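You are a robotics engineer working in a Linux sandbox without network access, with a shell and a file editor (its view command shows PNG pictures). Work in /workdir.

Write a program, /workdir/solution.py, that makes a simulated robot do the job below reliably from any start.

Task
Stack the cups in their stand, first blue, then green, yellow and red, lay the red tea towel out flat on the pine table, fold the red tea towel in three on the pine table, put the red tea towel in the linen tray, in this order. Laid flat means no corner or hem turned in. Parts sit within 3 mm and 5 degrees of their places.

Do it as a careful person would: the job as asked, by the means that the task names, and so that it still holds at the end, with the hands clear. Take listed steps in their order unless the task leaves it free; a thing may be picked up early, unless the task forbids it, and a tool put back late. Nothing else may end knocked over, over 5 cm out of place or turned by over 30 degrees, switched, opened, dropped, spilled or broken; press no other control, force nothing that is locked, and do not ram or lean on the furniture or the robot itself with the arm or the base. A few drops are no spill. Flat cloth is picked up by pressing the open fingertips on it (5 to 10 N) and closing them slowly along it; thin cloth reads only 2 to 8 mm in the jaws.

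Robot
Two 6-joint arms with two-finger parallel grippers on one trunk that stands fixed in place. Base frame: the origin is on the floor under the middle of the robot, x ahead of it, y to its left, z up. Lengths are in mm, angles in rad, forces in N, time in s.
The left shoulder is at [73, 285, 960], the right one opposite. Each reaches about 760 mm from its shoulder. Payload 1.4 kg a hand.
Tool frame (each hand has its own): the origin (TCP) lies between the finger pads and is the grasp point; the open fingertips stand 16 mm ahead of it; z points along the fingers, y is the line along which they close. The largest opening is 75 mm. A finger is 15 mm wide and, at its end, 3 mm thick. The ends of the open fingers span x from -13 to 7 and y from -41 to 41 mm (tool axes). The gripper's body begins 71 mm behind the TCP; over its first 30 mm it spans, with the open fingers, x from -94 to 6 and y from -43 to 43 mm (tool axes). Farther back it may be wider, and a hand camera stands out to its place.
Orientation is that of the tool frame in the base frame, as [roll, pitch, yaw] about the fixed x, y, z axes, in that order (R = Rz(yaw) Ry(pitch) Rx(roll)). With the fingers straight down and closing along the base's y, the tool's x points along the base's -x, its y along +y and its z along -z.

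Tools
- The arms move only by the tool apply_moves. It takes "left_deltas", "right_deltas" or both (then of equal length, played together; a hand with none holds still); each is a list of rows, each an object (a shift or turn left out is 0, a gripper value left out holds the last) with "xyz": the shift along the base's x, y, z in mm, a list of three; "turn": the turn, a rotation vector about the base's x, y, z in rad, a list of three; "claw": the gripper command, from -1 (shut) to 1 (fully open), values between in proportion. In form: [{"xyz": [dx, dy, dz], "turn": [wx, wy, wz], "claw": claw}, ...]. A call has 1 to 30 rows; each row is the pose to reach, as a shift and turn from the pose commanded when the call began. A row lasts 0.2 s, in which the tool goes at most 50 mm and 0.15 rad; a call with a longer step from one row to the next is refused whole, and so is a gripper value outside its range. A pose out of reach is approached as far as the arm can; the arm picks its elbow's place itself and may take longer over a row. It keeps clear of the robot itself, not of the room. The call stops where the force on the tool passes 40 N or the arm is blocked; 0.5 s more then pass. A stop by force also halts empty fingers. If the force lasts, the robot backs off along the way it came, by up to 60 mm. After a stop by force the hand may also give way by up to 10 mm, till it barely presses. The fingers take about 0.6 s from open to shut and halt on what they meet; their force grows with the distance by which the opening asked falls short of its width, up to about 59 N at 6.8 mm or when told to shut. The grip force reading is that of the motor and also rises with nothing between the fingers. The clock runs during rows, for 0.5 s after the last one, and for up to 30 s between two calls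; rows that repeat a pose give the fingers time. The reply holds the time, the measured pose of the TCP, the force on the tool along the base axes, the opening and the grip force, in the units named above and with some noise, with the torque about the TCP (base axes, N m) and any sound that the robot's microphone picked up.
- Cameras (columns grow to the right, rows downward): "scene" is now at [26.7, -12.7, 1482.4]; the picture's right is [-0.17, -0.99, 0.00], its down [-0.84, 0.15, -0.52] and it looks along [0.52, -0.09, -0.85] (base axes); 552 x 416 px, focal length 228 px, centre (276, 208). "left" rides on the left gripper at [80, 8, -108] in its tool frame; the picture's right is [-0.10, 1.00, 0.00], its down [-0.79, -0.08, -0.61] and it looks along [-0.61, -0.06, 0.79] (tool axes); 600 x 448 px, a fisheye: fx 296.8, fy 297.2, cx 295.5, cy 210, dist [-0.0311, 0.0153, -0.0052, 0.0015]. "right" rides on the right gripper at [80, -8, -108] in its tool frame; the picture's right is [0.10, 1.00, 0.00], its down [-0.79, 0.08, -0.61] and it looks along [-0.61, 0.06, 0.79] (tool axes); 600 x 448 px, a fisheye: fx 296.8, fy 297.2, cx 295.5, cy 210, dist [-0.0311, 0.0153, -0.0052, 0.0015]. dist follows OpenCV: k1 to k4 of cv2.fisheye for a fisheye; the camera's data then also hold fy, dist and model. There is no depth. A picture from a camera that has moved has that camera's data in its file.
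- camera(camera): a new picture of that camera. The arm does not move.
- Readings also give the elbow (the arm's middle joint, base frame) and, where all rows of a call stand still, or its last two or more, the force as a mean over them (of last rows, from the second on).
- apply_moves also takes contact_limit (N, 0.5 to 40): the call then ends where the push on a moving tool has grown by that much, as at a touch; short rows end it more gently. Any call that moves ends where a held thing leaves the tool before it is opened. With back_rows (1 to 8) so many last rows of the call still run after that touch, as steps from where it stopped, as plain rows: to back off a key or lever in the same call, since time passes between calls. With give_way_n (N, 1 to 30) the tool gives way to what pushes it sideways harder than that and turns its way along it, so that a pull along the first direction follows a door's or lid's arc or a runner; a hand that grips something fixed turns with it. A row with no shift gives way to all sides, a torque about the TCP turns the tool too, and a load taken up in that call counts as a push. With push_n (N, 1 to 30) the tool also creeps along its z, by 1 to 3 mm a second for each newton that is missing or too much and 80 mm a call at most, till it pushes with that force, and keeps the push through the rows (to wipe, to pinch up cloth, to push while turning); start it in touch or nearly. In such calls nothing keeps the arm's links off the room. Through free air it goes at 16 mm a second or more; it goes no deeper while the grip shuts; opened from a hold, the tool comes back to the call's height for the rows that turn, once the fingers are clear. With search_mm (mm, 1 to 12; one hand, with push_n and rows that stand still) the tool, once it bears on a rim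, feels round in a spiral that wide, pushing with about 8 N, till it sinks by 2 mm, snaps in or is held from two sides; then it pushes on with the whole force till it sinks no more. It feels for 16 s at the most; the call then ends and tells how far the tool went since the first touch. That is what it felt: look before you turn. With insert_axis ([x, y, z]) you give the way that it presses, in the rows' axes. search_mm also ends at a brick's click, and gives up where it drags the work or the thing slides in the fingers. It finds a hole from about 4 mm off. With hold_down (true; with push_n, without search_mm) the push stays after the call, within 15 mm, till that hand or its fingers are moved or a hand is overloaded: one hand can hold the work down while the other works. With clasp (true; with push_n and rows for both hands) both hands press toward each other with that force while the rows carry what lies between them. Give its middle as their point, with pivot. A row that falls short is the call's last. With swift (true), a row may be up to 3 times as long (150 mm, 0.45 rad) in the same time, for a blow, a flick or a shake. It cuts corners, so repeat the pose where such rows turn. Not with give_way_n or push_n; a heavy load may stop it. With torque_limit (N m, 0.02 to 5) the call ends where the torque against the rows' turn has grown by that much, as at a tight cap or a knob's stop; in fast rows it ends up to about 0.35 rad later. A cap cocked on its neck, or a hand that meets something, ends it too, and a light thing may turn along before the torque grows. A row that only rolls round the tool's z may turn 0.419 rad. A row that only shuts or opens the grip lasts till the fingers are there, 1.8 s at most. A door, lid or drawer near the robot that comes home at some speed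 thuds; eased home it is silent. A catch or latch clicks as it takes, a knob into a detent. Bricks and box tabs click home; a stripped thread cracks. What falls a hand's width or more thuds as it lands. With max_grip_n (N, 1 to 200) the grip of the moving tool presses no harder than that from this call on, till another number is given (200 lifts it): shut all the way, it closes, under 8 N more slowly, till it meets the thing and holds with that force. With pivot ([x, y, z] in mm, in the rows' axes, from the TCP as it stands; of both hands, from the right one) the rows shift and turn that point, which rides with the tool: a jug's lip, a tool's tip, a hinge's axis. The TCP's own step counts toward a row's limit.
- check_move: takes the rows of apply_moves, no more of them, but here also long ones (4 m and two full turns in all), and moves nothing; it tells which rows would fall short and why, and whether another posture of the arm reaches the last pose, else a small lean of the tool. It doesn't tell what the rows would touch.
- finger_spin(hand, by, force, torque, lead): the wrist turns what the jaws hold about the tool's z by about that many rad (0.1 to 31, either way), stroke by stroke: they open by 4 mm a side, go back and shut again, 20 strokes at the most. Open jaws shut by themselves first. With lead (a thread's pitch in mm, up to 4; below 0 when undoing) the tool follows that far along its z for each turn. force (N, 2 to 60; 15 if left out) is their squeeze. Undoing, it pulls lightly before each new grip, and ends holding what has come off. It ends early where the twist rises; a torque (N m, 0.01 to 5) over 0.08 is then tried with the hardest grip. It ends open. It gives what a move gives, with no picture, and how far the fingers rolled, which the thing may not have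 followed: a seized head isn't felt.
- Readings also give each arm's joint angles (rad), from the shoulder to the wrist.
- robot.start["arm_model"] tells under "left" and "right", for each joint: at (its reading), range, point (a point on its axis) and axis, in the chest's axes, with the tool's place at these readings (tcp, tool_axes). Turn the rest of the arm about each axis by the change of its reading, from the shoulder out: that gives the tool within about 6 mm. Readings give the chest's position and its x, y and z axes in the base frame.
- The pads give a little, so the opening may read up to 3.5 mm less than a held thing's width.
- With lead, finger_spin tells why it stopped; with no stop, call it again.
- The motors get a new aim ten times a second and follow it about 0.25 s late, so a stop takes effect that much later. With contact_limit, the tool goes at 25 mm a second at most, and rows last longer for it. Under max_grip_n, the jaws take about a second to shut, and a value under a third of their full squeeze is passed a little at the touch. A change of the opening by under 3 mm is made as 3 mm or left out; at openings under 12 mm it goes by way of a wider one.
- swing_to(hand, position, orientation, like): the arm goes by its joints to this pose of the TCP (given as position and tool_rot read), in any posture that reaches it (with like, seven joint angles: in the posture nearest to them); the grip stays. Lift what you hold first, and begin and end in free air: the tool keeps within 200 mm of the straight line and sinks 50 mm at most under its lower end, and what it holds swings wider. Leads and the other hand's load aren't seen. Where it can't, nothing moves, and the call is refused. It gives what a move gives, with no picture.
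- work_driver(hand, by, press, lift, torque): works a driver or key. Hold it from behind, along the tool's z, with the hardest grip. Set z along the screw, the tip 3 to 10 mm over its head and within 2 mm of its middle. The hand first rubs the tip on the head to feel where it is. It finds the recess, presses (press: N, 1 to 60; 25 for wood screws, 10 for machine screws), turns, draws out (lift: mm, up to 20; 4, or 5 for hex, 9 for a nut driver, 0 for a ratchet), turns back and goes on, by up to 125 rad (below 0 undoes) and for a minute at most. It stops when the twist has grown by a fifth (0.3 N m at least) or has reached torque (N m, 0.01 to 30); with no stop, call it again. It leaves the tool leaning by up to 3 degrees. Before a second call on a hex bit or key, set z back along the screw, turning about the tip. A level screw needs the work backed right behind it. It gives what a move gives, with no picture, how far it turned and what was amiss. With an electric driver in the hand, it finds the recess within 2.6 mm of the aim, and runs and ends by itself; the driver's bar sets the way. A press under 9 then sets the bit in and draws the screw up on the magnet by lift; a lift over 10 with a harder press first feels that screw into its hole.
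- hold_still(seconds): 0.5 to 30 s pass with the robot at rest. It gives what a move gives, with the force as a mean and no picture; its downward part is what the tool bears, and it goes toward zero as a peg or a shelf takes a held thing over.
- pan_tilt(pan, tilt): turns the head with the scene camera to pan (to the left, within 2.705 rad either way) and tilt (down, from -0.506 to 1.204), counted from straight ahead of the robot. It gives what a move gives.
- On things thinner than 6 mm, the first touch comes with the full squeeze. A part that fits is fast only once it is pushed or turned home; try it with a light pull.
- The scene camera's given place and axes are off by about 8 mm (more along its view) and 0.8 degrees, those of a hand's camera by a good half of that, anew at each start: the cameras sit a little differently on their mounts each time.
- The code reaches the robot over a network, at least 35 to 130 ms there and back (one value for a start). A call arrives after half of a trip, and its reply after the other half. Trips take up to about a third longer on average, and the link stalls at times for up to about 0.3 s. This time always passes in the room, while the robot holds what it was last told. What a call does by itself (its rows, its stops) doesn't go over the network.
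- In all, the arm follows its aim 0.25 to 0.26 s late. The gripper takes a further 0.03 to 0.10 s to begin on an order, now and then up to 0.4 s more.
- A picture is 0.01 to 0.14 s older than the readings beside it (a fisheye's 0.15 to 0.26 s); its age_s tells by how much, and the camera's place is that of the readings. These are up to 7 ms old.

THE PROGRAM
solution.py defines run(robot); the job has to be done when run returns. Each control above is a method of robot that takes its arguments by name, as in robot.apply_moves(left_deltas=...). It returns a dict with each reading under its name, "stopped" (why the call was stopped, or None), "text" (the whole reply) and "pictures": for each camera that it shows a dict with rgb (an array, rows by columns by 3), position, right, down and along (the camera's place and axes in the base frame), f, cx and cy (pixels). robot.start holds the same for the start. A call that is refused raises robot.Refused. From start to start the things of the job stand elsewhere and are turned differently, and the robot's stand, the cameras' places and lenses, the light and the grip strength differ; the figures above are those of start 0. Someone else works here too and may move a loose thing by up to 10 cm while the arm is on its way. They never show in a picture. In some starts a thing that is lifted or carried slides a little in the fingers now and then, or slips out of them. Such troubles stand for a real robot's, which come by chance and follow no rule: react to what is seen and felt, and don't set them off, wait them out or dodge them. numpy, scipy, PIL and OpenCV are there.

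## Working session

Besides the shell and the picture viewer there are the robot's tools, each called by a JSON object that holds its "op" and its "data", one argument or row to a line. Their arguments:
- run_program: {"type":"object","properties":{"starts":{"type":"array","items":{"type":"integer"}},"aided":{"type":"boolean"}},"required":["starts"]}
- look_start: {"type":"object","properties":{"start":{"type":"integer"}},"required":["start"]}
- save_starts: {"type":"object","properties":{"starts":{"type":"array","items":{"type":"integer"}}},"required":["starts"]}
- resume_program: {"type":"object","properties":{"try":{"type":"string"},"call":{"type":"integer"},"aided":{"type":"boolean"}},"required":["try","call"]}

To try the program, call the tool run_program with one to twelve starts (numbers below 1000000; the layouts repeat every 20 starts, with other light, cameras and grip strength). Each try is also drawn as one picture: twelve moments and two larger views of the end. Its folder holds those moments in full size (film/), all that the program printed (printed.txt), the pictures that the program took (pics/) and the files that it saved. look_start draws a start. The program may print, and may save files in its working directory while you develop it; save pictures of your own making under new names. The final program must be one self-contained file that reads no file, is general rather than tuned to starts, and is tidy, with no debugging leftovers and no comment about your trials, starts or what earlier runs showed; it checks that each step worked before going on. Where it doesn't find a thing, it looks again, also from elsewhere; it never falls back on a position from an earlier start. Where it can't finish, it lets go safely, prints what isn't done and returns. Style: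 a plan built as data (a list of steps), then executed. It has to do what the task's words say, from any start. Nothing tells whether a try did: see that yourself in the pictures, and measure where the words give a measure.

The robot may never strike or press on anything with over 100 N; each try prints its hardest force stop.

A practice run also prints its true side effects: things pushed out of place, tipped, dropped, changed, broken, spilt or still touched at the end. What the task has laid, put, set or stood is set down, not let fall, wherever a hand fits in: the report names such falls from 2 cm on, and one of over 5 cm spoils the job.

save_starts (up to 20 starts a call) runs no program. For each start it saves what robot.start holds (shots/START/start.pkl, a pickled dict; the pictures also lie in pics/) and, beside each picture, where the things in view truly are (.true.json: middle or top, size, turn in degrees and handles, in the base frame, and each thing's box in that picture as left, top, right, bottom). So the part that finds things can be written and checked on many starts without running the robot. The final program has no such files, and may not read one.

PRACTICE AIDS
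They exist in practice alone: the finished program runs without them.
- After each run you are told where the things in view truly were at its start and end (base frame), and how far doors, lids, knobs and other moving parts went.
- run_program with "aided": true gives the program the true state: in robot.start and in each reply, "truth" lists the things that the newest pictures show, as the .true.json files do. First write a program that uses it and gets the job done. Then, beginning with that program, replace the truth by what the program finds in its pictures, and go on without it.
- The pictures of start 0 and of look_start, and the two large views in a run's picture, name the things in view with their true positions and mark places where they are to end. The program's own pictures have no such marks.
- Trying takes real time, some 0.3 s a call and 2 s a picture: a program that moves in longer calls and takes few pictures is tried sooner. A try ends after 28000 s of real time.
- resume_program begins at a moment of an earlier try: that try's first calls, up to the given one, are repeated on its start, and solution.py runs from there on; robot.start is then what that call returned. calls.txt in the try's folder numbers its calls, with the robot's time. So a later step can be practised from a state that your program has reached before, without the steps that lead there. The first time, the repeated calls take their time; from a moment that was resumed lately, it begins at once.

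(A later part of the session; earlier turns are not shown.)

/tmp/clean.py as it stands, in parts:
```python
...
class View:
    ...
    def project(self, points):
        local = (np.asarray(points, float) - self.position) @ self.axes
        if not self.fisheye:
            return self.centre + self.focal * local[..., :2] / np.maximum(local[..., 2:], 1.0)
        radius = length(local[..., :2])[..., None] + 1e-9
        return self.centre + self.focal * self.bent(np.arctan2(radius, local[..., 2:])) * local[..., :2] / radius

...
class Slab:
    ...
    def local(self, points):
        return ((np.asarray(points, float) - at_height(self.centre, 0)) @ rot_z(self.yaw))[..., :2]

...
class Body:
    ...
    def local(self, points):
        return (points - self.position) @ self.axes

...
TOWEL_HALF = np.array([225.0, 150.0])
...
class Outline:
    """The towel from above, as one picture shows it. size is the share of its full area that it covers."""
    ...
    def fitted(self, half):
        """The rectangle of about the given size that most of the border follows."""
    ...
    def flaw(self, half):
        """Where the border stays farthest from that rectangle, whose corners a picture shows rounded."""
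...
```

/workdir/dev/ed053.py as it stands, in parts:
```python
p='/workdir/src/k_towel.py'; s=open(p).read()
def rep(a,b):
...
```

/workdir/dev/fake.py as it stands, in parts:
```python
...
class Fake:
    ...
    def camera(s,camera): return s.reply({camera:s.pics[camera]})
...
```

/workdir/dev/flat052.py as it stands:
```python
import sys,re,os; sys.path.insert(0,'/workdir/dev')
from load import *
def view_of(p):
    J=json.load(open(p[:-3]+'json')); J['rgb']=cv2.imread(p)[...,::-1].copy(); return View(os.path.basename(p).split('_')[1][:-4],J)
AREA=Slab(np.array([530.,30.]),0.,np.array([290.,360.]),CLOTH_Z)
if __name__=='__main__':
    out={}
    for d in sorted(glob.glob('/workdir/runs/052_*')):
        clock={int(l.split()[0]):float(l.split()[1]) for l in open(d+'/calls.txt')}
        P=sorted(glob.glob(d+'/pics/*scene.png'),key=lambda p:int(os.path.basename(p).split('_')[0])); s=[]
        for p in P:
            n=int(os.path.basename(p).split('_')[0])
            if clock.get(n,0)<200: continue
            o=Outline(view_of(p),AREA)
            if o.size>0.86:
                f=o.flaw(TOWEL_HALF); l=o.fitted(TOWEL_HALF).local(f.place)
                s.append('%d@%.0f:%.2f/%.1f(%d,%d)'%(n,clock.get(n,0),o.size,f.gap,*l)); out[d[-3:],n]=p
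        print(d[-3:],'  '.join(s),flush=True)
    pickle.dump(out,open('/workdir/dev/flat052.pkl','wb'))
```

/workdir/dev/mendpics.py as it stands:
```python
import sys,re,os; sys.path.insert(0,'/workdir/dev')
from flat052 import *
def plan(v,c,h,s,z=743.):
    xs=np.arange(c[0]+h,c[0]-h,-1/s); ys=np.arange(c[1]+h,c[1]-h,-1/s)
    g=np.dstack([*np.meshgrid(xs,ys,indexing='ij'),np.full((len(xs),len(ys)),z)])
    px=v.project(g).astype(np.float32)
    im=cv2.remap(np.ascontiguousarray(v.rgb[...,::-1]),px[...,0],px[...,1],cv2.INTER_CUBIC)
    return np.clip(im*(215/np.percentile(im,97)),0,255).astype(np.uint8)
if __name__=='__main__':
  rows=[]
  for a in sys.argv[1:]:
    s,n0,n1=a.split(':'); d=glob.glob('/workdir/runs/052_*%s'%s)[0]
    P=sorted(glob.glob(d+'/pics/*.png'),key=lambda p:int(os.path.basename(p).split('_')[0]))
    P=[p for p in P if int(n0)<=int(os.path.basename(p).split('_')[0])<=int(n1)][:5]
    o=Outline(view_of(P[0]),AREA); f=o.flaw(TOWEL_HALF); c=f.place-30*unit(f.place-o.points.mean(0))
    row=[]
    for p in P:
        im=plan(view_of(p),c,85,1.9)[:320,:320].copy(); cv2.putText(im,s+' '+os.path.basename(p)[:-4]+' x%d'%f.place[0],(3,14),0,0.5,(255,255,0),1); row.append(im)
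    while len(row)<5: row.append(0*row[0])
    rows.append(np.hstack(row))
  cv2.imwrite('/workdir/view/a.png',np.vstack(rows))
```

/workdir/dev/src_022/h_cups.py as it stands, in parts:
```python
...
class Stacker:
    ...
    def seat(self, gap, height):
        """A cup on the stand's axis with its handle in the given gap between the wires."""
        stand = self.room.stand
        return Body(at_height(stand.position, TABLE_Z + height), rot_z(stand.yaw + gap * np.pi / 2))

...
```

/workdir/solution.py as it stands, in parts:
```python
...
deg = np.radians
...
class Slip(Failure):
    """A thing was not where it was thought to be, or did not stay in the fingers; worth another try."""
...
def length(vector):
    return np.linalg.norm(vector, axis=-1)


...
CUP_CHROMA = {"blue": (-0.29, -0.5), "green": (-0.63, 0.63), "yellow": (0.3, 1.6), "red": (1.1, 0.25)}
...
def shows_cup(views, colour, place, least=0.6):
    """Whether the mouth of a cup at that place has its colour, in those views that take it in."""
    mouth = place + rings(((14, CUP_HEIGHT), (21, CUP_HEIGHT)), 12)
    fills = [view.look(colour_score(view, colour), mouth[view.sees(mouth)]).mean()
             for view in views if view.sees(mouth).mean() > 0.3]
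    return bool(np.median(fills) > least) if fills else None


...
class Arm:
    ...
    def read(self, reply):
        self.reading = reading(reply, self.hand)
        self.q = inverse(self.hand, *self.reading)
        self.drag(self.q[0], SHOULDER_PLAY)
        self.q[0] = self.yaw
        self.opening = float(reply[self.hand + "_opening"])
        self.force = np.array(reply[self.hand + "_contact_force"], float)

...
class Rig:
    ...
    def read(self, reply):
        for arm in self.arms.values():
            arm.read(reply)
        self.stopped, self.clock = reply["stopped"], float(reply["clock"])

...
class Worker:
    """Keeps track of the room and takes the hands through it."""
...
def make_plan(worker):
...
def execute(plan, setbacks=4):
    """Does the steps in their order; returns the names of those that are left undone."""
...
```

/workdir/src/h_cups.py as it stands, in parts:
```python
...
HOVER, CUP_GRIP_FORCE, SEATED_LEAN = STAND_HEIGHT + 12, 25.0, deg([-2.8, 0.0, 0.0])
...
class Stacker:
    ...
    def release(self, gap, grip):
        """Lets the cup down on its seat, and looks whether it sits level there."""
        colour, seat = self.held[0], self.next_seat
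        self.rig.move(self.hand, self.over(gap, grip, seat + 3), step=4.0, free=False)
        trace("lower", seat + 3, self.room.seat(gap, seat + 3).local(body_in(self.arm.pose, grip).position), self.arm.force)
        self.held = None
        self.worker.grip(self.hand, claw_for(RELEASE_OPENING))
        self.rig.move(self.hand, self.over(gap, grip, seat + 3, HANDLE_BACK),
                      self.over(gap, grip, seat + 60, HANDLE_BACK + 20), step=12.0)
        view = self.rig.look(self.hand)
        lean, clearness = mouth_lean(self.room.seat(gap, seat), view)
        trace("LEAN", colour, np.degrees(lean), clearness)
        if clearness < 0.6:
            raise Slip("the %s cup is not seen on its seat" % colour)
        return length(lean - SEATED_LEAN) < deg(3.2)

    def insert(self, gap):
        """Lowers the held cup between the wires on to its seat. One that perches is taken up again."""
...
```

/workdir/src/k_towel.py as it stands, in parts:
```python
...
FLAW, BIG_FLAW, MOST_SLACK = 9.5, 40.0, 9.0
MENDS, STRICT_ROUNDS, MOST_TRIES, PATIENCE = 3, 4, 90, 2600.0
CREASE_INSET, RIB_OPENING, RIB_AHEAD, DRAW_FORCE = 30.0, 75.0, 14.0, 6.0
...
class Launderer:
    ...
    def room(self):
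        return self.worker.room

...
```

```bash
cd /workdir && cat > dev/hist053.py <<'E'
import sys,re,os; sys.path.insert(0,'/workdir/dev')
from flat052 import *
for s in sys.argv[1:]:
    d='/workdir/runs/053_start'+s; ims=[]; out=[]
    P=sorted(glob.glob(d+'/pics/*scene.png'),key=lambda p:int(os.path.basename(p).split('_')[0]))
    for p in P:
        n=int(os.path.basename(p).split('_')[0])
        if n<170: continue
        v=view_of(p); o=Outline(v,AREA)
        if o.border is None: continue
        f=o.flaw(TOWEL_HALF) if o.size>0.85 else None
        out.append('%d:%.2f'%(n,o.size)+('/%.0f(%d,%d)'%(f.gap,*o.fitted(TOWEL_HALF).local(f.place)) if f else ''))
        xs=np.arange(830,230,-3.4); ys=np.arange(330,-240,-3.4)
        g=np.dstack([*np.meshgrid(xs,ys,indexing='ij'),np.full((len(xs),len(ys)),742.)]); px=v.project(g).astype(np.float32)
        im=cv2.remap(np.ascontiguousarray(v.rgb[...,::-1]),px[...,0],px[...,1],cv2.INTER_LINEAR); cv2.putText(im,str(n),(2,12),0,0.45,(255,255,0),1); ims.append(im)
    print(s,' '.join(out))
    while len(ims)%12: ims.append(0*ims[0])
    cv2.imwrite('/workdir/view/h%s.png'%s,np.vstack([np.hstack(ims[i:i+12]) for i in range(0,len(ims),12)]))
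E
(python3 dev/hist053.py 242 & python3 dev/hist053.py 253; wait)
```

```text
253 180:0.18 209:0.18 222:0.18 254:0.17 269:0.22 280:0.29 298:0.29 315:0.48 322:0.48 338:0.49 369:0.41 393:0.87/31(204,-140) 402:0.84 403:0.84 421:0.43 441:0.89/25(200,-140) 450:0.87/38(206,-142) 451:0.87/38(206,-142) 507:0.34 527:0.72 541:0.24 551:0.12 558:0.16 572:0.25 582:0.32 601:0.35 620:0.51 639:0.88/15(-212,137) 647:0.89/12(212,110) 656:0.89/14(215,-84) 661:0.89/15(215,-84) 662:0.89/14(215,-84) 680:0.52 699:0.89/16(193,139) 707:0.89/19(192,140) 716:0.89/15(215,-80) 725:0.91/11(-216,134) 726:0.91/11(-216,141) 745:0.58 764:0.89/37(206,142) 773:0.85/34(206,138) 781:0.85/37(204,140) 782:0.85/36(205,139) 783:0.85/36(205,139) 833:0.85/22(209,133) 842:0.86/21(209,135) 847:0.86/22(211,135) 853:0.86/22(210,132) 854:0.86/23(211,135) 882:0.39 901:0.87/45(216,138) 902:0.87/46(215,139) 916:0.33 926:0.36 943:0.36 960:0.32 974:0.23 984:0.30 1001:0.29 1018:0.35 1038:0.16 1052:0.22 1062:0.25 1078:0.28 1092:0.23 1102:0.17 1119:0.23 1136:0.39 1182:0.41
242 191:0.14 192:0.14 221:0.14 233:0.13 267:0.14 307:0.13 322:0.20 332:0.31 349:0.44 367:0.42 392:0.79 412:0.36 454:0.70 471:0.42 490:0.76 504:0.23 514:0.16 530:0.17 544:0.16 555:0.29 572:0.31 589:0.31 608:0.48 615:0.48 634:0.57 641:0.57 661:0.88/18(206,-138) 671:0.88/18(206,-138) 680:0.88/19(214,-139) 690:0.88/19(209,-139) 691:0.88/18(205,-139) 713:0.62 732:0.89/22(216,-141) 741:0.89/21(207,141) 750:0.89/19(208,140) 758:0.89/19(208,140) 759:0.89/19(207,141) 777:0.57 796:0.90/16(212,-140) 805:0.90/12(215,15) 813:0.90/11(-214,128) 821:0.92/9(203,-141) 822:0.92/9(203,-141) 836:0.29 846:0.34 864:0.49 882:0.61 900:0.89/21(214,-139) 909:0.89/15(205,-139) 917:0.90/16(207,-141) 926:0.90/16(207,-141) 927:0.90/15(208,-140) 949:0.59 968:0.90/22(204,-140) 978:0.90/16(197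,-139) 987:0.90/17(-40,-137) 993:0.90/17(-40,-137) 994:0.90/16(-44,-137) 1012:0.50 1032:0.88/28(214,-131) 1041:0.88/31(214,-131) 1049:0.88/38(217,-142) 1050:0.88/38(217,-142) 1068:0.50 1088:0.89/34(207,141) 1097:0.90/34(210,142) 1105:0.90/34(210,142) 1114:0.90/34(210,142) 1115:0.90/34(206,142) 1164:0.88/42(207,141) 1165:0.88/42(207,141)
```

View /workdir/view/h242.png

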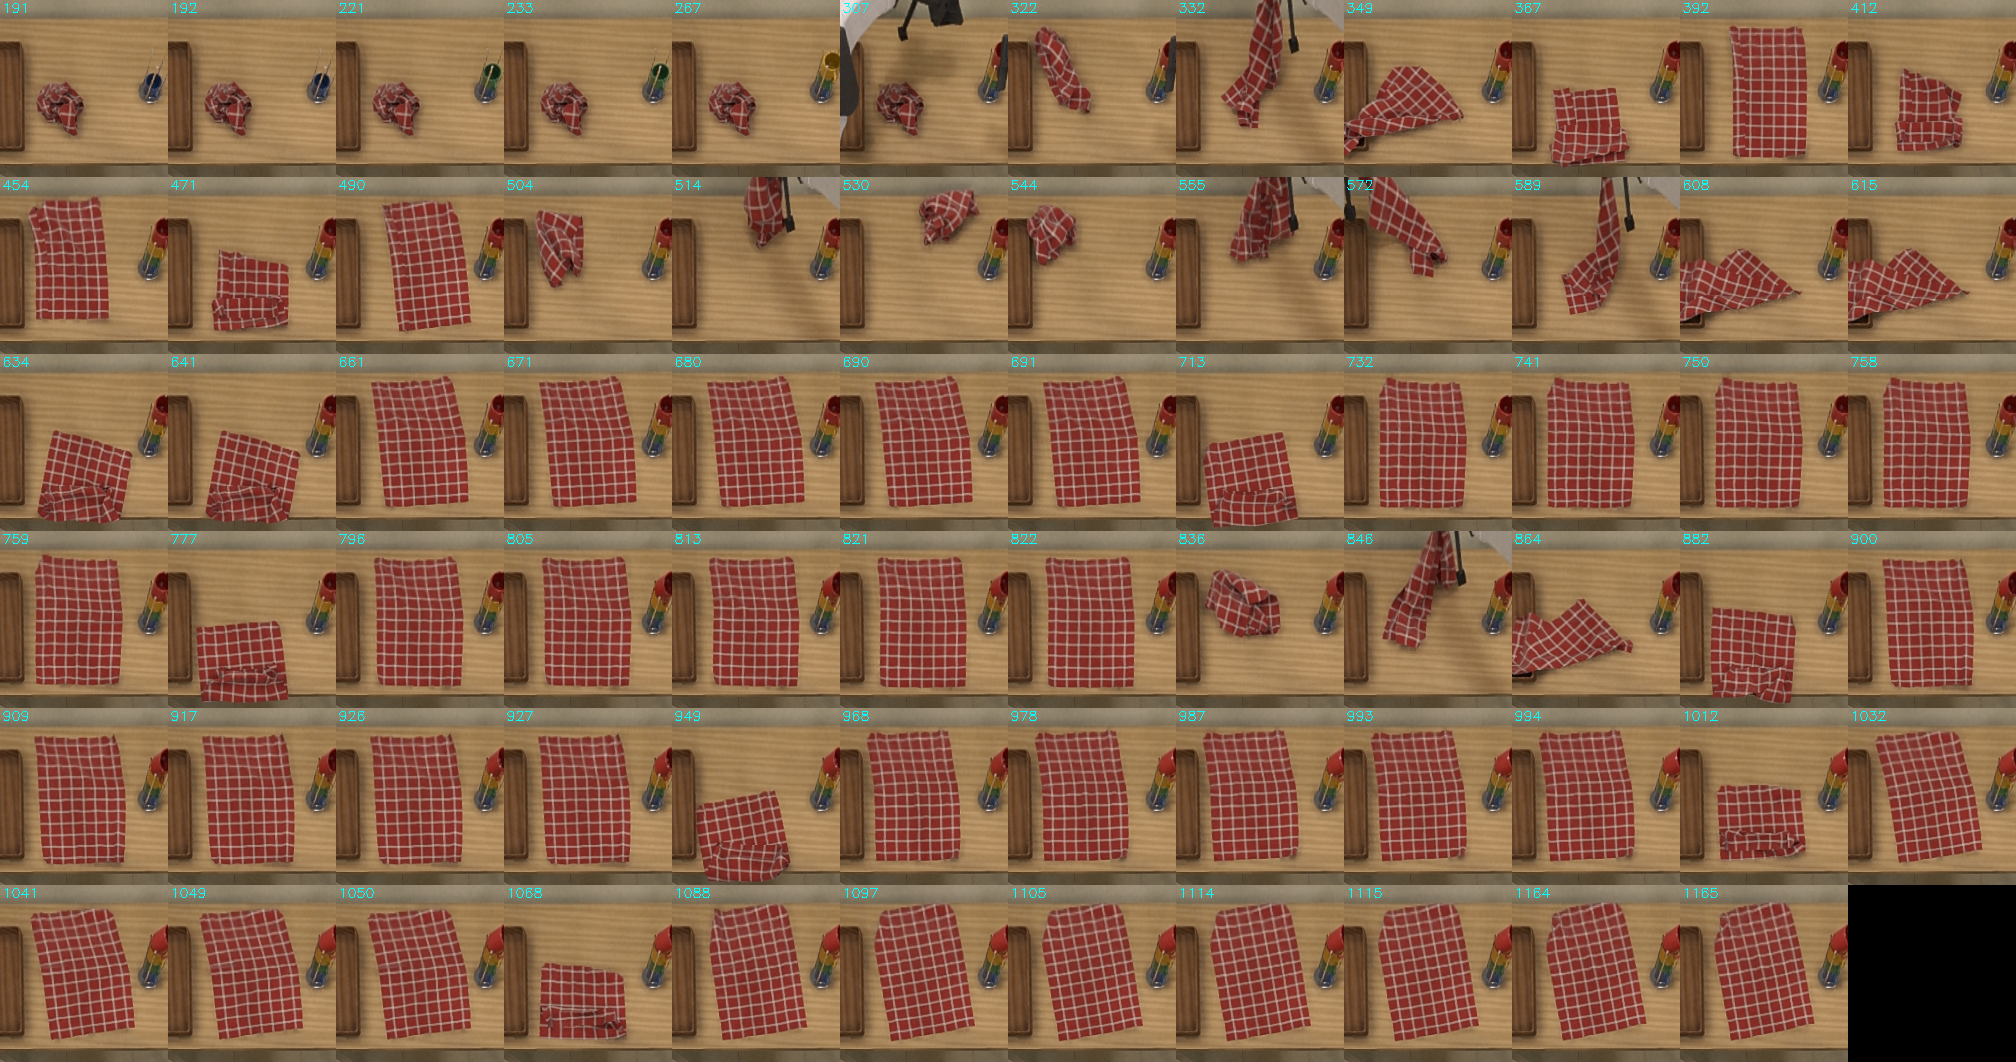

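View /workdir/view/h253.png

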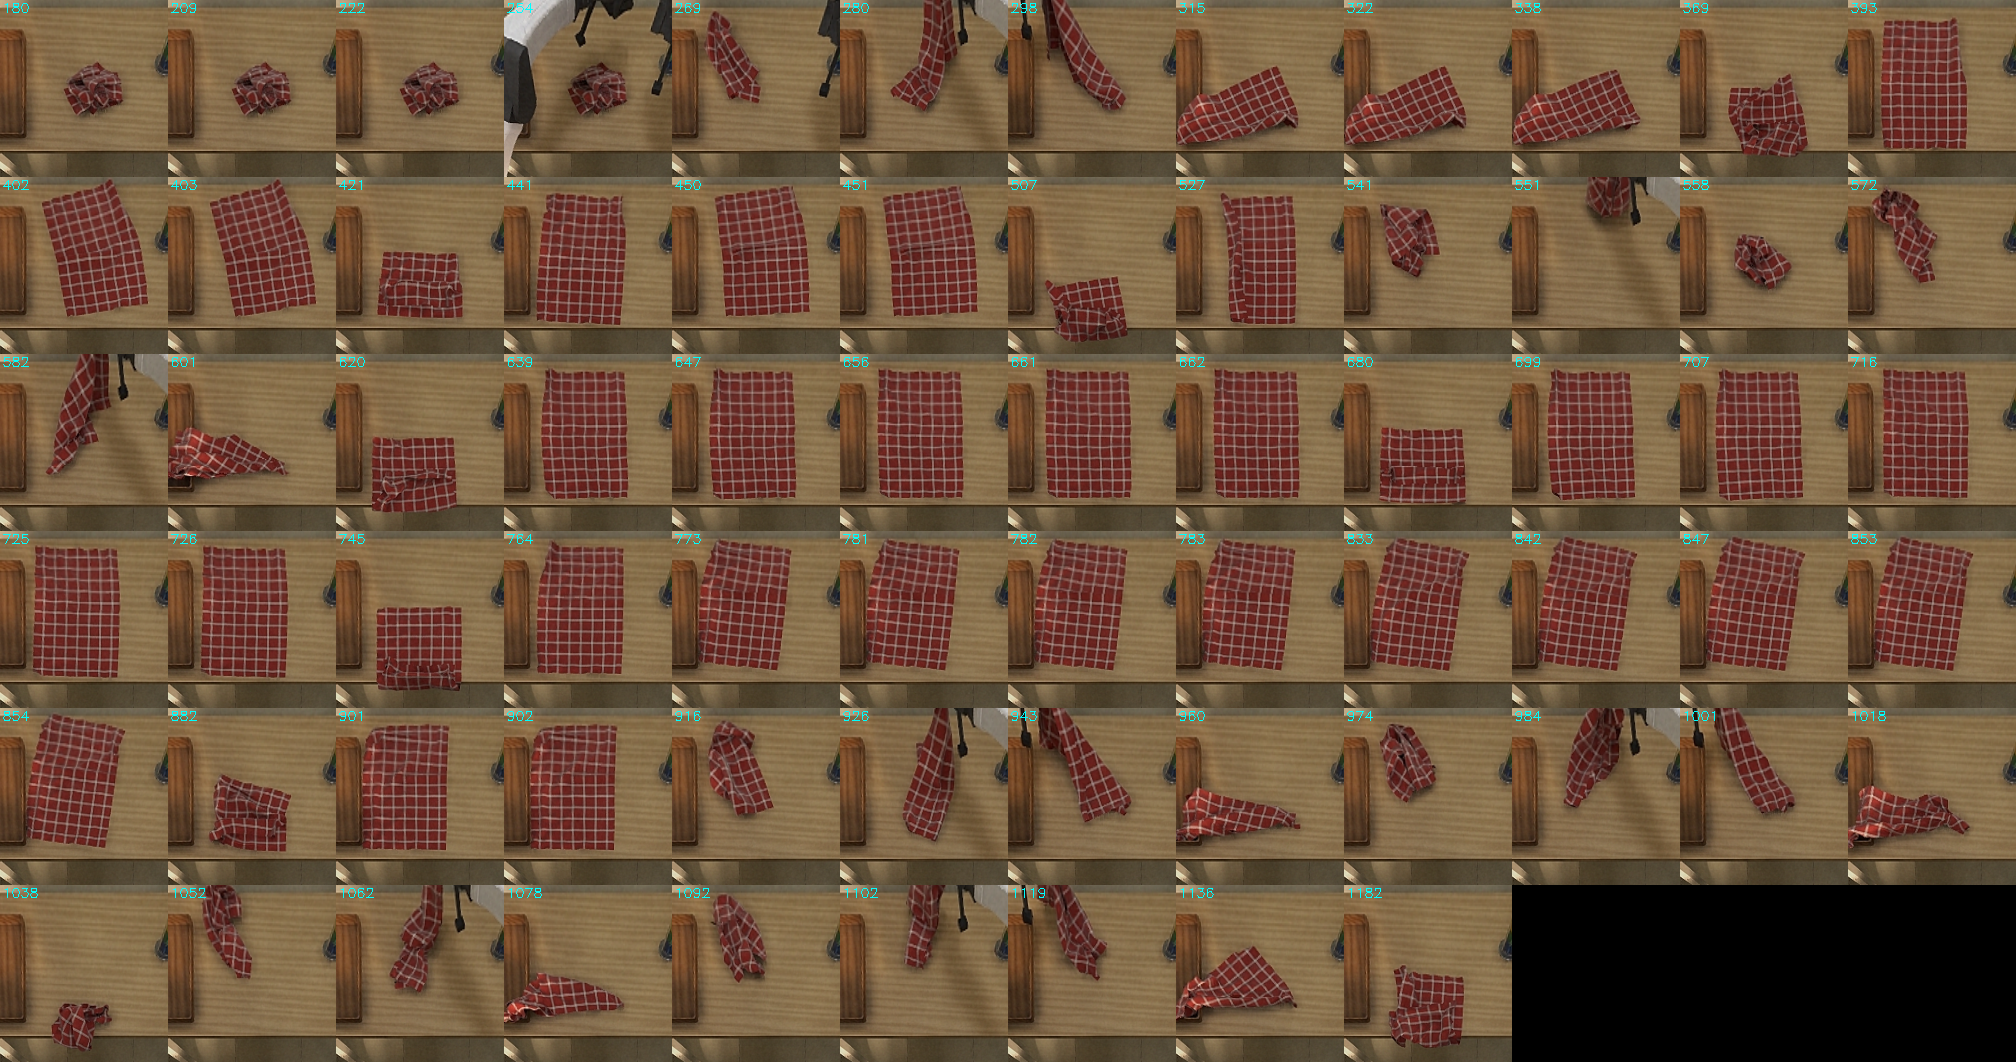

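```bash
cd /workdir && sed -n 419,446p src/h_cups.py; grep -n "def mouth_lean" -A32 src/*.py | cut -c1-190; grep -n "SEATED_LEAN" src/*.py | head -2; cat > dev/look053.py <<'E'
import sys,re,os; sys.path.insert(0,'/workdir/dev')
from mendpics import *
top=[]
for s,n in(('242',822),('253',662),('253',726)):
    v=view_of('runs/053_start%s/pics/%d_scene.png'%(s,n)); c=Outline(v,AREA).points.mean(0)
    im=plan(v,c,250,1.2)[:598,:598].copy(); im=cv2.resize(im,(600,600)); cv2.putText(im,'%s %d'%(s,n),(3,18),0,0.6,(255,255,0),1); top.append(im)
rows=[np.hstack(top)]
for L in(('180_right','214_left','222_right'),('229_right','232_right','235_right')):
    r=[]
    for n in L:
        im=np.clip(cv2.imread('runs/053_start246/pics/%s.png'%n)*1.25,0,255).astype(np.uint8); cv2.putText(im,n,(3,18),0,0.6,(255,255,0),1); r.append(im)
    rows.append(np.hstack(r))
cv2.imwrite('view/a.png',np.vstack(rows))
E
python3 dev/look053.py
```

```text
    def make_room(self, name, gap):
        """Moves a cup that stands close to the named thing or, without one, the towel."""
        cups = self.room.cups
        for colour in cups if name in cups else ():
            if colour != name and length(cups[colour].position - cups[name].position) < 110:
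                self.look_over(colour)
                move = self.plan_move(colour, gap)
                if move and length(move[1].position - cups[name].position) > 110:
                    return self.move_cup(colour, *move)
        self.worker.park()
        return self.shift_towel()

    def stack(self, colour):
        for _ in range(20):
            self.worker.park()
            if colour not in self.room.stacked and not self.worker.all_in_place():
                self.worker.search()
            try:
                if colour not in self.room.stacked:
                    self.advance(colour)
            except Slip as slip:
                trace("SLIP", slip)
                print("Trying again:", slip)
                self.clear()
                self.worker.search()
            if colour in self.room.stacked:
                return
        raise Failure("the %s cup could not be stacked" % colour)
src/d_things.py:284:def mouth_lean(cup, view):
src/d_things.py-285-    """Which way and how far a cup leans, by the shape of its dark mouth in a slanting view, and how clear that is."""
src/d_things.py-286-    shifts, found = box(np.arange(-9, 9.1, 1.0), np.arange(-22, 22.1, 0.5), [0])[:, None, :2], []
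src/d_things.py-287-    for lean in box(deg(np.arange(-12, 24.1, 1.5)), deg(np.arange(-9, 9.1, 3.0)), [0]):
src/d_things.py-288-        top = Body(cup.world(CUP_HEIGHT * UP), cup.axes @ rot(np.cross(UP, lean)))
src/d_things.py-289-        _, pixels, normals = outline(view, top.world(CUP_MOUTH - CUP_HEIGHT * UP), 32)
src/d_things.py-290-        step = sample(view.light, pixels + shifts + normals) - sample(view.light, pixels + shifts - normals)
src/d_things.py-291-        found.append((np.tanh(step / 0.25).mean(1).max(), lean))
src/d_things.py-292-    clearness, lean = max(found, key=lambda entry: entry[0])
src/d_things.py-293-    return lean, clearness
src/d_things.py-294-
src/d_things.py-295-
src/d_things.py-296-def hollowness(cup, view):
src/d_things.py-297-    """How much darker than its rim the top of a standing cup is."""
src/d_things.py-298-    top = 0.0 if cup.toppled else CUP_HEIGHT
src/d_things.py-299-    rim, inside = (view.look(view.light, cup.world(rings(((radius, top),), 32))) for radius in (25.5, 19.0))
src/d_things.py-300-    return np.median(rim - inside)
src/d_things.py-301-
src/d_things.py-302-
src/d_things.py-303-def cup_in_stance(stance, spot, colour, views):
src/d_things.py-304-    """How well the hands' views show a cup in that stance near a spot, the nearest views counting most."""
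src/d_things.py-305-    rough = Body(at_height(spot, TABLE_Z + CUP_RADIUS) - stance @ CUP_MIDDLE, stance)
src/d_things.py-306-    views = [view for view in views if view.fisheye and view.sees(rough.world(CUP_BODY)).mean() > 0.8]
src/d_things.py-307-    fits = [fit_cup(rough, colour, view, 14.0, 0.08) for view in views]
src/d_things.py-308-    weights = np.array([(300 / length(view.position - rough.position)) ** 4 for view in views])
src/d_things.py-309-    matches = np.array([fit.match for fit in fits])
src/d_things.py-310-    match = weights @ matches / (weights.sum() + 0.05)
src/d_things.py-311-    trace("cup_at", colour, spot, match, np.sort(matches).round(2).tolist())
src/d_things.py-312-    if match > 0.6 and abs(stance[2, 2]) > 0.9:
src/d_things.py-313-        trace("hollow", stance[2, 2], np.average([hollowness(*pair) for pair in zip(fits, views)], 0, weights))
src/d_things.py-314-        match *= (np.average([hollowness(*pair) for pair in zip(fits, views)], 0, weights) > 0.33) == (stance[2, 2] > 0)
src/d_things.py-315-    if match < 0.6:
src/d_things.py-316-        return Cup(rough.position, stance)
src/h_cups.py:9:HOVER, CUP_GRIP_FORCE, SEATED_LEAN = STAND_HEIGHT + 12, 25.0, deg([-2.8, 0.0, 0.0])
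src/h_cups.py:374:        return length(lean - SEATED_LEAN) < deg(3.2)
```

View /workdir/view/a.png

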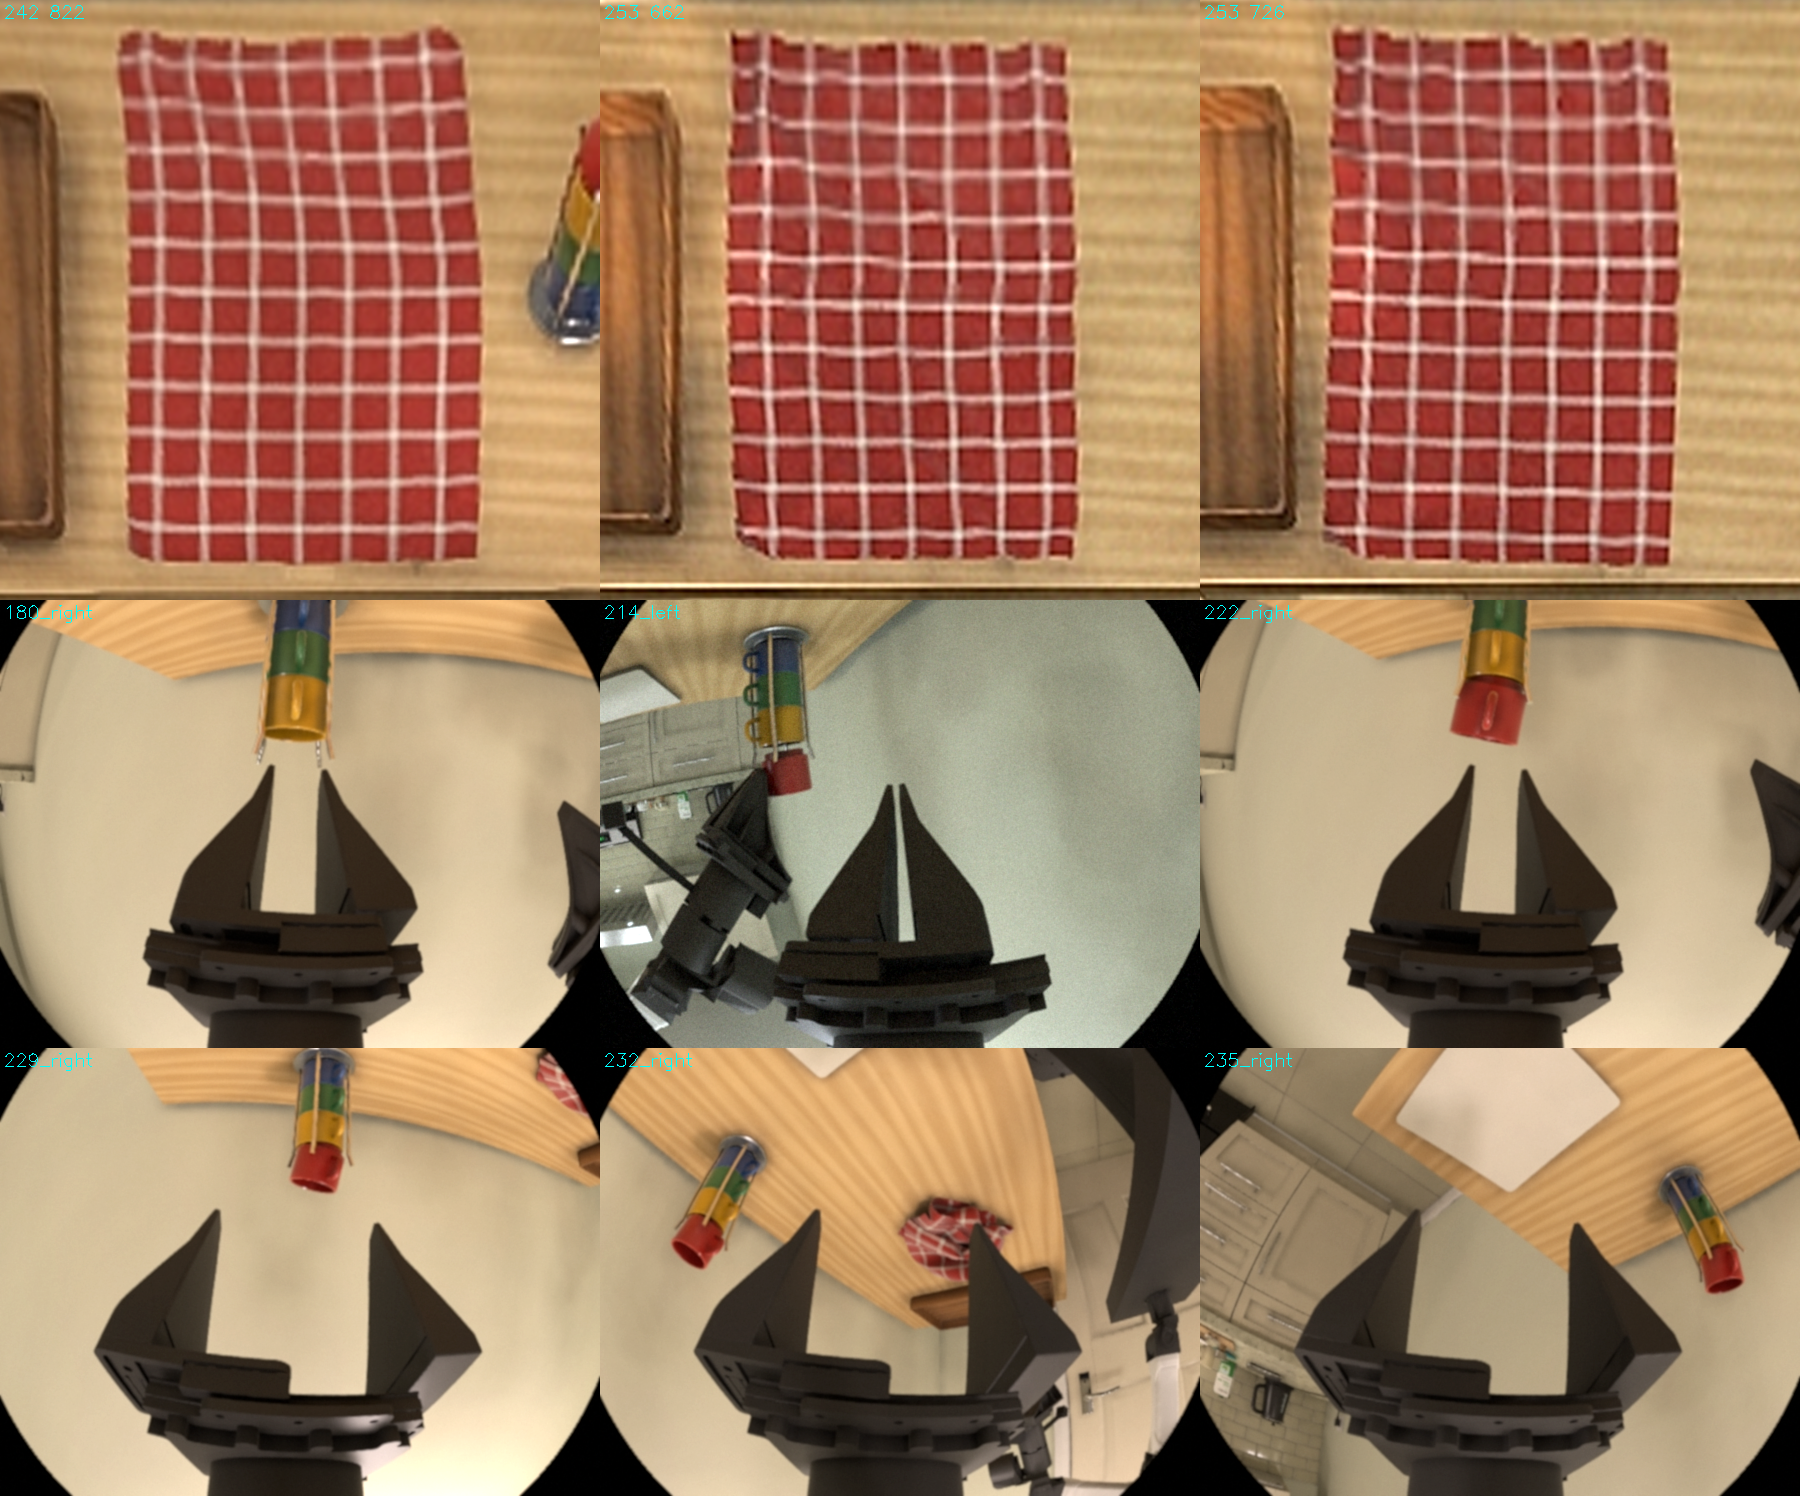

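```bash
cd /workdir && grep -n "def shows_cup" -A8 src/*.py; grep -n "robot.start" src/*.py; python3 - <<'E'
p='src/h_cups.py'; s=open(p).read()
a='''        if clearness < 0.6:
            raise Slip("the %s cup is not seen on its seat" % colour)
        return length(lean - SEATED_LEAN) < deg(3.2)
'''
b='''        if clearness < 0.6 and not shows_cup([view], colour, self.room.seat(gap, seat).position):
            raise Slip("the %s cup is not seen on its seat" % colour)
        return clearness >= 0.6 and length(lean - SEATED_LEAN) < deg(3.2)
'''
assert s.count(a)==1; s=s.replace(a,b)
a='"""Lets the cup down on its seat, and looks whether it sits level there."""'
assert s.count(a)==1; s=s.replace(a,'"""Lets the cup down on its seat, and looks whether it sits level there; one that leans away hides its mouth."""')
open(p,'w').write(s)
p='src/k_towel.py'; s=open(p).read(); a='= 3, 4, 90, 2600.0'; assert s.count(a)==1
open(p,'w').write(s.replace(a,'= 3, 2, 90, 5400.0'))
E
python3 dev/strip.py /workdir/dev/clean_054.py && diff dev/clean_053.py dev/clean_054.py; cp dev/clean_054.py solution.py && cat >> solution.py <<'E'


class Limited:
    def __init__(self, robot):
        self.robot, self.start, self.Refused, self.clock = robot, robot.start, robot.Refused, 0

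    def __getattr__(self, name):
        def call(**options):
            if self.clock > 500:
                raise KeyboardInterrupt
            reply = getattr(self.robot, name)(**options)
            self.clock = reply.get("clock", self.clock)
            return reply
        return call


def run(robot):
    global mouth_lean
    limited, plain = Limited(robot), mouth_lean

    def mouth_lean(cup, view):
        lean, clearness = plain(cup, view)
        print("%.0f s lean" % limited.clock, np.degrees(lean).round(1), "clear %.2f" % clearness,
              [colour for colour in CUP_CHROMA if shows_cup([view], colour, cup.position)])
        return lean, clearness
    try:
        print("undone", execute(make_plan(Worker(limited))[:5]))
    except KeyboardInterrupt:
        print("time limit")
    robot.camera(camera="scene")
E
python3 -c "import solution"
```

```text
src/d_things.py:349:def shows_cup(views, colour, place, least=0.6):
src/d_things.py-350-    """Whether the mouth of a cup at that place has its colour, in those views that take it in."""
src/d_things.py-351-    mouth = place + rings(((14, CUP_HEIGHT), (21, CUP_HEIGHT)), 12)
src/d_things.py-352-    fills = [view.look(colour_score(view, colour), mouth[view.sees(mouth)]).mean()
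src/d_things.py-353-             for view in views if view.sees(mouth).mean() > 0.3]
src/d_things.py-354-    trace("fill", colour, [round(float(f), 2) for f in fills])
src/d_things.py-355-    return bool(np.median(fills) > least) if fills else None
src/d_things.py-356-
src/d_things.py-357-
src/f_motion.py:89:        self.arms = {hand: Arm(hand, robot.start, self.calibration) for hand in HANDS}
2925 lines
1932c1932
<         """Lets the cup down on its seat, and looks whether it sits level there."""
---
>         """Lets the cup down on its seat, and looks whether it sits level there; one that leans away hides its mouth."""
1941c1941
<         if clearness < 0.6:
---
>         if clearness < 0.6 and not shows_cup([view], colour, self.room.seat(gap, seat).position):
1943c1943
<         return length(lean - SEATED_LEAN) < deg(3.2)
---
>         return clearness >= 0.6 and length(lean - SEATED_LEAN) < deg(3.2)
2388c2388
< MENDS, STRICT_ROUNDS, MOST_TRIES, PATIENCE = 3, 4, 90, 2600.0
---
> MENDS, STRICT_ROUNDS, MOST_TRIES, PATIENCE = 3, 2, 90, 5400.0
```

```bash
cd /workdir && ls dev | tail -20 && diff dev/clean_054.py solution.py | head -80 && grep -n "def release" -A70 src/h_cups.py | head -130
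```

```text
sv3.py
sv4.py
sv5.py
sv6.py
sv7.py
sv8.py
sv9.py
swapreach.py
swaptest.py
tailpos.py
tails.py
thingcheck.py
tilted.py
traycheck.py
traypic.py
traystat.py
tw.py
v.py
verify.py
zoomc.py
2924a2925,2954
> 
> 
> class Limited:
>     def __init__(self, robot):
>         self.robot, self.start, self.Refused, self.clock = robot, robot.start, robot.Refused, 0
> 
>     def __getattr__(self, name):
>         def call(**options):
>             if self.clock > 500:
>                 raise KeyboardInterrupt
>             reply = getattr(self.robot, name)(**options)
>             self.clock = reply.get("clock", self.clock)
>             return reply
>         return call
> 
> 
> def run(robot):
>     global mouth_lean
>     limited, plain = Limited(robot), mouth_lean
> 
>     def mouth_lean(cup, view):
>         lean, clearness = plain(cup, view)
>         print("%.0f s lean" % limited.clock, np.degrees(lean).round(1), "clear %.2f" % clearness,
>               [colour for colour in CUP_CHROMA if shows_cup([view], colour, cup.position)])
>         return lean, clearness
>     try:
>         print("undone", execute(make_plan(Worker(limited))[:5]))
>     except KeyboardInterrupt:
>         print("time limit")
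>     robot.camera(camera="scene")
360:    def release(self, gap, grip):
361-        """Lets the cup down on its seat, and looks whether it sits level there; one that leans away hides its mouth."""
362-        colour, seat = self.held[0], self.next_seat
363-        self.rig.move(self.hand, self.over(gap, grip, seat + 3), step=4.0, free=False)
364-        trace("lower", seat + 3, self.room.seat(gap, seat + 3).local(body_in(self.arm.pose, grip).position), self.arm.force)
365-        self.held = None
366-        self.worker.grip(self.hand, claw_for(RELEASE_OPENING))
367-        self.rig.move(self.hand, self.over(gap, grip, seat + 3, HANDLE_BACK),
368-                      self.over(gap, grip, seat + 60, HANDLE_BACK + 20), step=12.0)
369-        view = self.rig.look(self.hand)
370-        lean, clearness = mouth_lean(self.room.seat(gap, seat), view)
371-        trace("LEAN", colour, np.degrees(lean), clearness)
372-        if clearness < 0.6 and not shows_cup([view], colour, self.room.seat(gap, seat).position):
373-            raise Slip("the %s cup is not seen on its seat" % colour)
374-        return clearness >= 0.6 and length(lean - SEATED_LEAN) < deg(3.2)
375-
376-    def insert(self, gap):
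377-        """Lowers the held cup between the wires on to its seat. One that perches is taken up again."""
378-        (colour, grip, _), seat = self.held, self.next_seat
379-        self.worker.travel(self.hand, self.over(gap, grip, HOVER + 10), without={colour}, load=load_of(grip))
380-        lookout = self.lookout(gap)
381-        trace("LOOKOUT", lookout and lookout[0])
382-        if lookout:
383-            self.worker.travel(OTHER[self.hand], lookout, -0.9)
384-        for tries_left in range(3, -1, -1):
385-            grip = self.centre(gap, bool(lookout))
386-            self.sink(gap, grip, seat + 16)
387-            for _ in range(3 if lookout else 0):
388-                off = self.align(gap, grip)
389-                self.sink(gap, grip, seat + 16)
390-                if off < 1.8:
391-                    break
392-            if self.release(gap, grip) or not tries_left:
393-                break
394-            self.rig.move(self.hand, self.over(gap, grip, seat + 5, HANDLE_BACK), self.over(gap, grip, seat + 5), step=9.0)
395-            self.shut(colour, (grip[0], HANDLE_GRIP[1]), HANDLE_WIDTHS)
396-            self.rig.move(self.hand, self.over(gap, grip, HOVER + 10), step=9.0, free=False)
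397-        self.rig.move(self.hand, self.over(gap, grip, HOVER + 10, HANDLE_BACK + 20), step=20.0, claw=1.0)
398-        self.room.stacked[colour] = gap
399-        del self.room.cups[colour]
400-
401-    def advance(self, colour):
402-        """Does the next thing that brings this cup into the stand."""
403-        gap = self.choose_gap(colour)
404-        blocking = self.in_the_way(gap, colour)
405-        name = "towel" if "towel" in blocking else (blocking + [colour])[0]
406-        trace("ADVANCE", colour, gap, blocking)
407-        if name != "towel":
408-            self.look_over(name)
409-        cup, move = self.room.cups[colour], name != "towel" and self.plan_move(name, gap)
410-        safer = move and self.edge_risk(move[1].position) < self.edge_risk(cup.position) - 40
411-        if name == colour and not safer and self.handle_free(cup, self.room.heights({colour})):
412-            self.take_handle(colour)
413-            self.insert(gap)
414-        elif move:
415-            self.move_cup(name, *move)
416-        else:
417-            self.make_room(name, gap)
418-
419-    def make_room(self, name, gap):
420-        """Moves a cup that stands close to the named thing or, without one, the towel."""
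421-        cups = self.room.cups
422-        for colour in cups if name in cups else ():
423-            if colour != name and length(cups[colour].position - cups[name].position) < 110:
424-                self.look_over(colour)
425-                move = self.plan_move(colour, gap)
426-                if move and length(move[1].position - cups[name].position) > 110:
427-                    return self.move_cup(colour, *move)
428-        self.worker.park()
429-        return self.shift_towel()
430-
```

```bash
cd /workdir && grep -n "def shows_cup" -A30 src/*.py; diff dev/clean_053.py dev/clean_054.py; sed -n 180,200p runs/053_start246/calls.txt
```

```text
src/d_things.py:349:def shows_cup(views, colour, place, least=0.6):
src/d_things.py-350-    """Whether the mouth of a cup at that place has its colour, in those views that take it in."""
src/d_things.py-351-    mouth = place + rings(((14, CUP_HEIGHT), (21, CUP_HEIGHT)), 12)
src/d_things.py-352-    fills = [view.look(colour_score(view, colour), mouth[view.sees(mouth)]).mean()
src/d_things.py-353-             for view in views if view.sees(mouth).mean() > 0.3]
src/d_things.py-354-    trace("fill", colour, [round(float(f), 2) for f in fills])
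src/d_things.py-355-    return bool(np.median(fills) > least) if fills else None
src/d_things.py-356-
src/d_things.py-357-
src/d_things.py-358-def seat_height(storey):
src/d_things.py-359-    return STAND_FLOOR + CUP_PITCH * storey
src/d_things.py-360-
src/d_things.py-361-
src/d_things.py-362-def shows_walls(views, colours, place):
src/d_things.py-363-    """Whether there is a tinge of these colours, one above the other, on a pile at that place."""
src/d_things.py-364-    def tinge(view, storey, colour):
src/d_things.py-365-        toward = CUP_RADIUS * unit(level(view.position - place))
src/d_things.py-366-        wall = [place + toward @ rot_z(turn) + (seat_height(storey) + z) * UP
src/d_things.py-367-                for turn, z in product((-0.5, 0, 0.5), (6, 16, 26, 36, 46))]
src/d_things.py-368-        return np.percentile(view.look(colour_score(view, colour), np.array(wall)), 80)
src/d_things.py-369-
src/d_things.py-370-    trace("tinge", place, [round(float(max(tinge(view, *cup) for view in views)), 2) for cup in enumerate(colours)])
src/d_things.py-371-    return all(max(tinge(view, *cup) for view in views) > 0.1 for cup in enumerate(colours))
src/d_things.py-372-
src/d_things.py-373-
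src/d_things.py-374-@derived
src/d_things.py-375-def thin_things(view):
src/d_things.py-376-    """Per pixel, from 0 to 1: how much it stands out from the broad background, as a wire does."""
src/d_things.py-377-    off = blur(np.log(view.rgb + np.float32(8)) - np.log(cv2.medianBlur(view.rgb, 25) + np.float32(8)), 0.7)
src/d_things.py-378-    contrast = np.abs(off.mean(2)) + 1.5 * np.abs(off[..., 0] - off[..., 2])
src/d_things.py-379-    return ramp(cv2.morphologyEx(contrast, cv2.MORPH_CLOSE, np.ones((1, 3))), 0.05, 0.3)
1932c1932
<         """Lets the cup down on its seat, and looks whether it sits level there."""
---
>         """Lets the cup down on its seat, and looks whether it sits level there; one that leans away hides its mouth."""
1941c1941
<         if clearness < 0.6:
---
>         if clearness < 0.6 and not shows_cup([view], colour, self.room.seat(gap, seat).position):
1943c1943
<         return length(lean - SEATED_LEAN) < deg(3.2)
---
>         return clearness >= 0.6 and length(lean - SEATED_LEAN) < deg(3.2)
2388c2388
< MENDS, STRICT_ROUNDS, MOST_TRIES, PATIENCE = 3, 4, 90, 2600.0
---
> MENDS, STRICT_ROUNDS, MOST_TRIES, PATIENCE = 3, 2, 90, 5400.0
180 380.4 s apply_moves
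181 382.4 s apply_moves
182 384.5 s apply_moves
183 386.5 s apply_moves
184 386.6 s camera
185 389.7 s apply_moves
186 391.8 s apply_moves
187 393.8 s apply_moves
188 395.4 s apply_moves
189 396.8 s apply_moves
190 399.4 s apply_moves
191 399.6 s camera
192 401.5 s apply_moves
193 403.5 s apply_moves
194 409.1 s apply_moves
195 411.8 s apply_moves
196 411.9 s camera
197 412.1 s camera
198 414.8 s apply_moves
199 414.9 s camera
200 415.1 s camera
```

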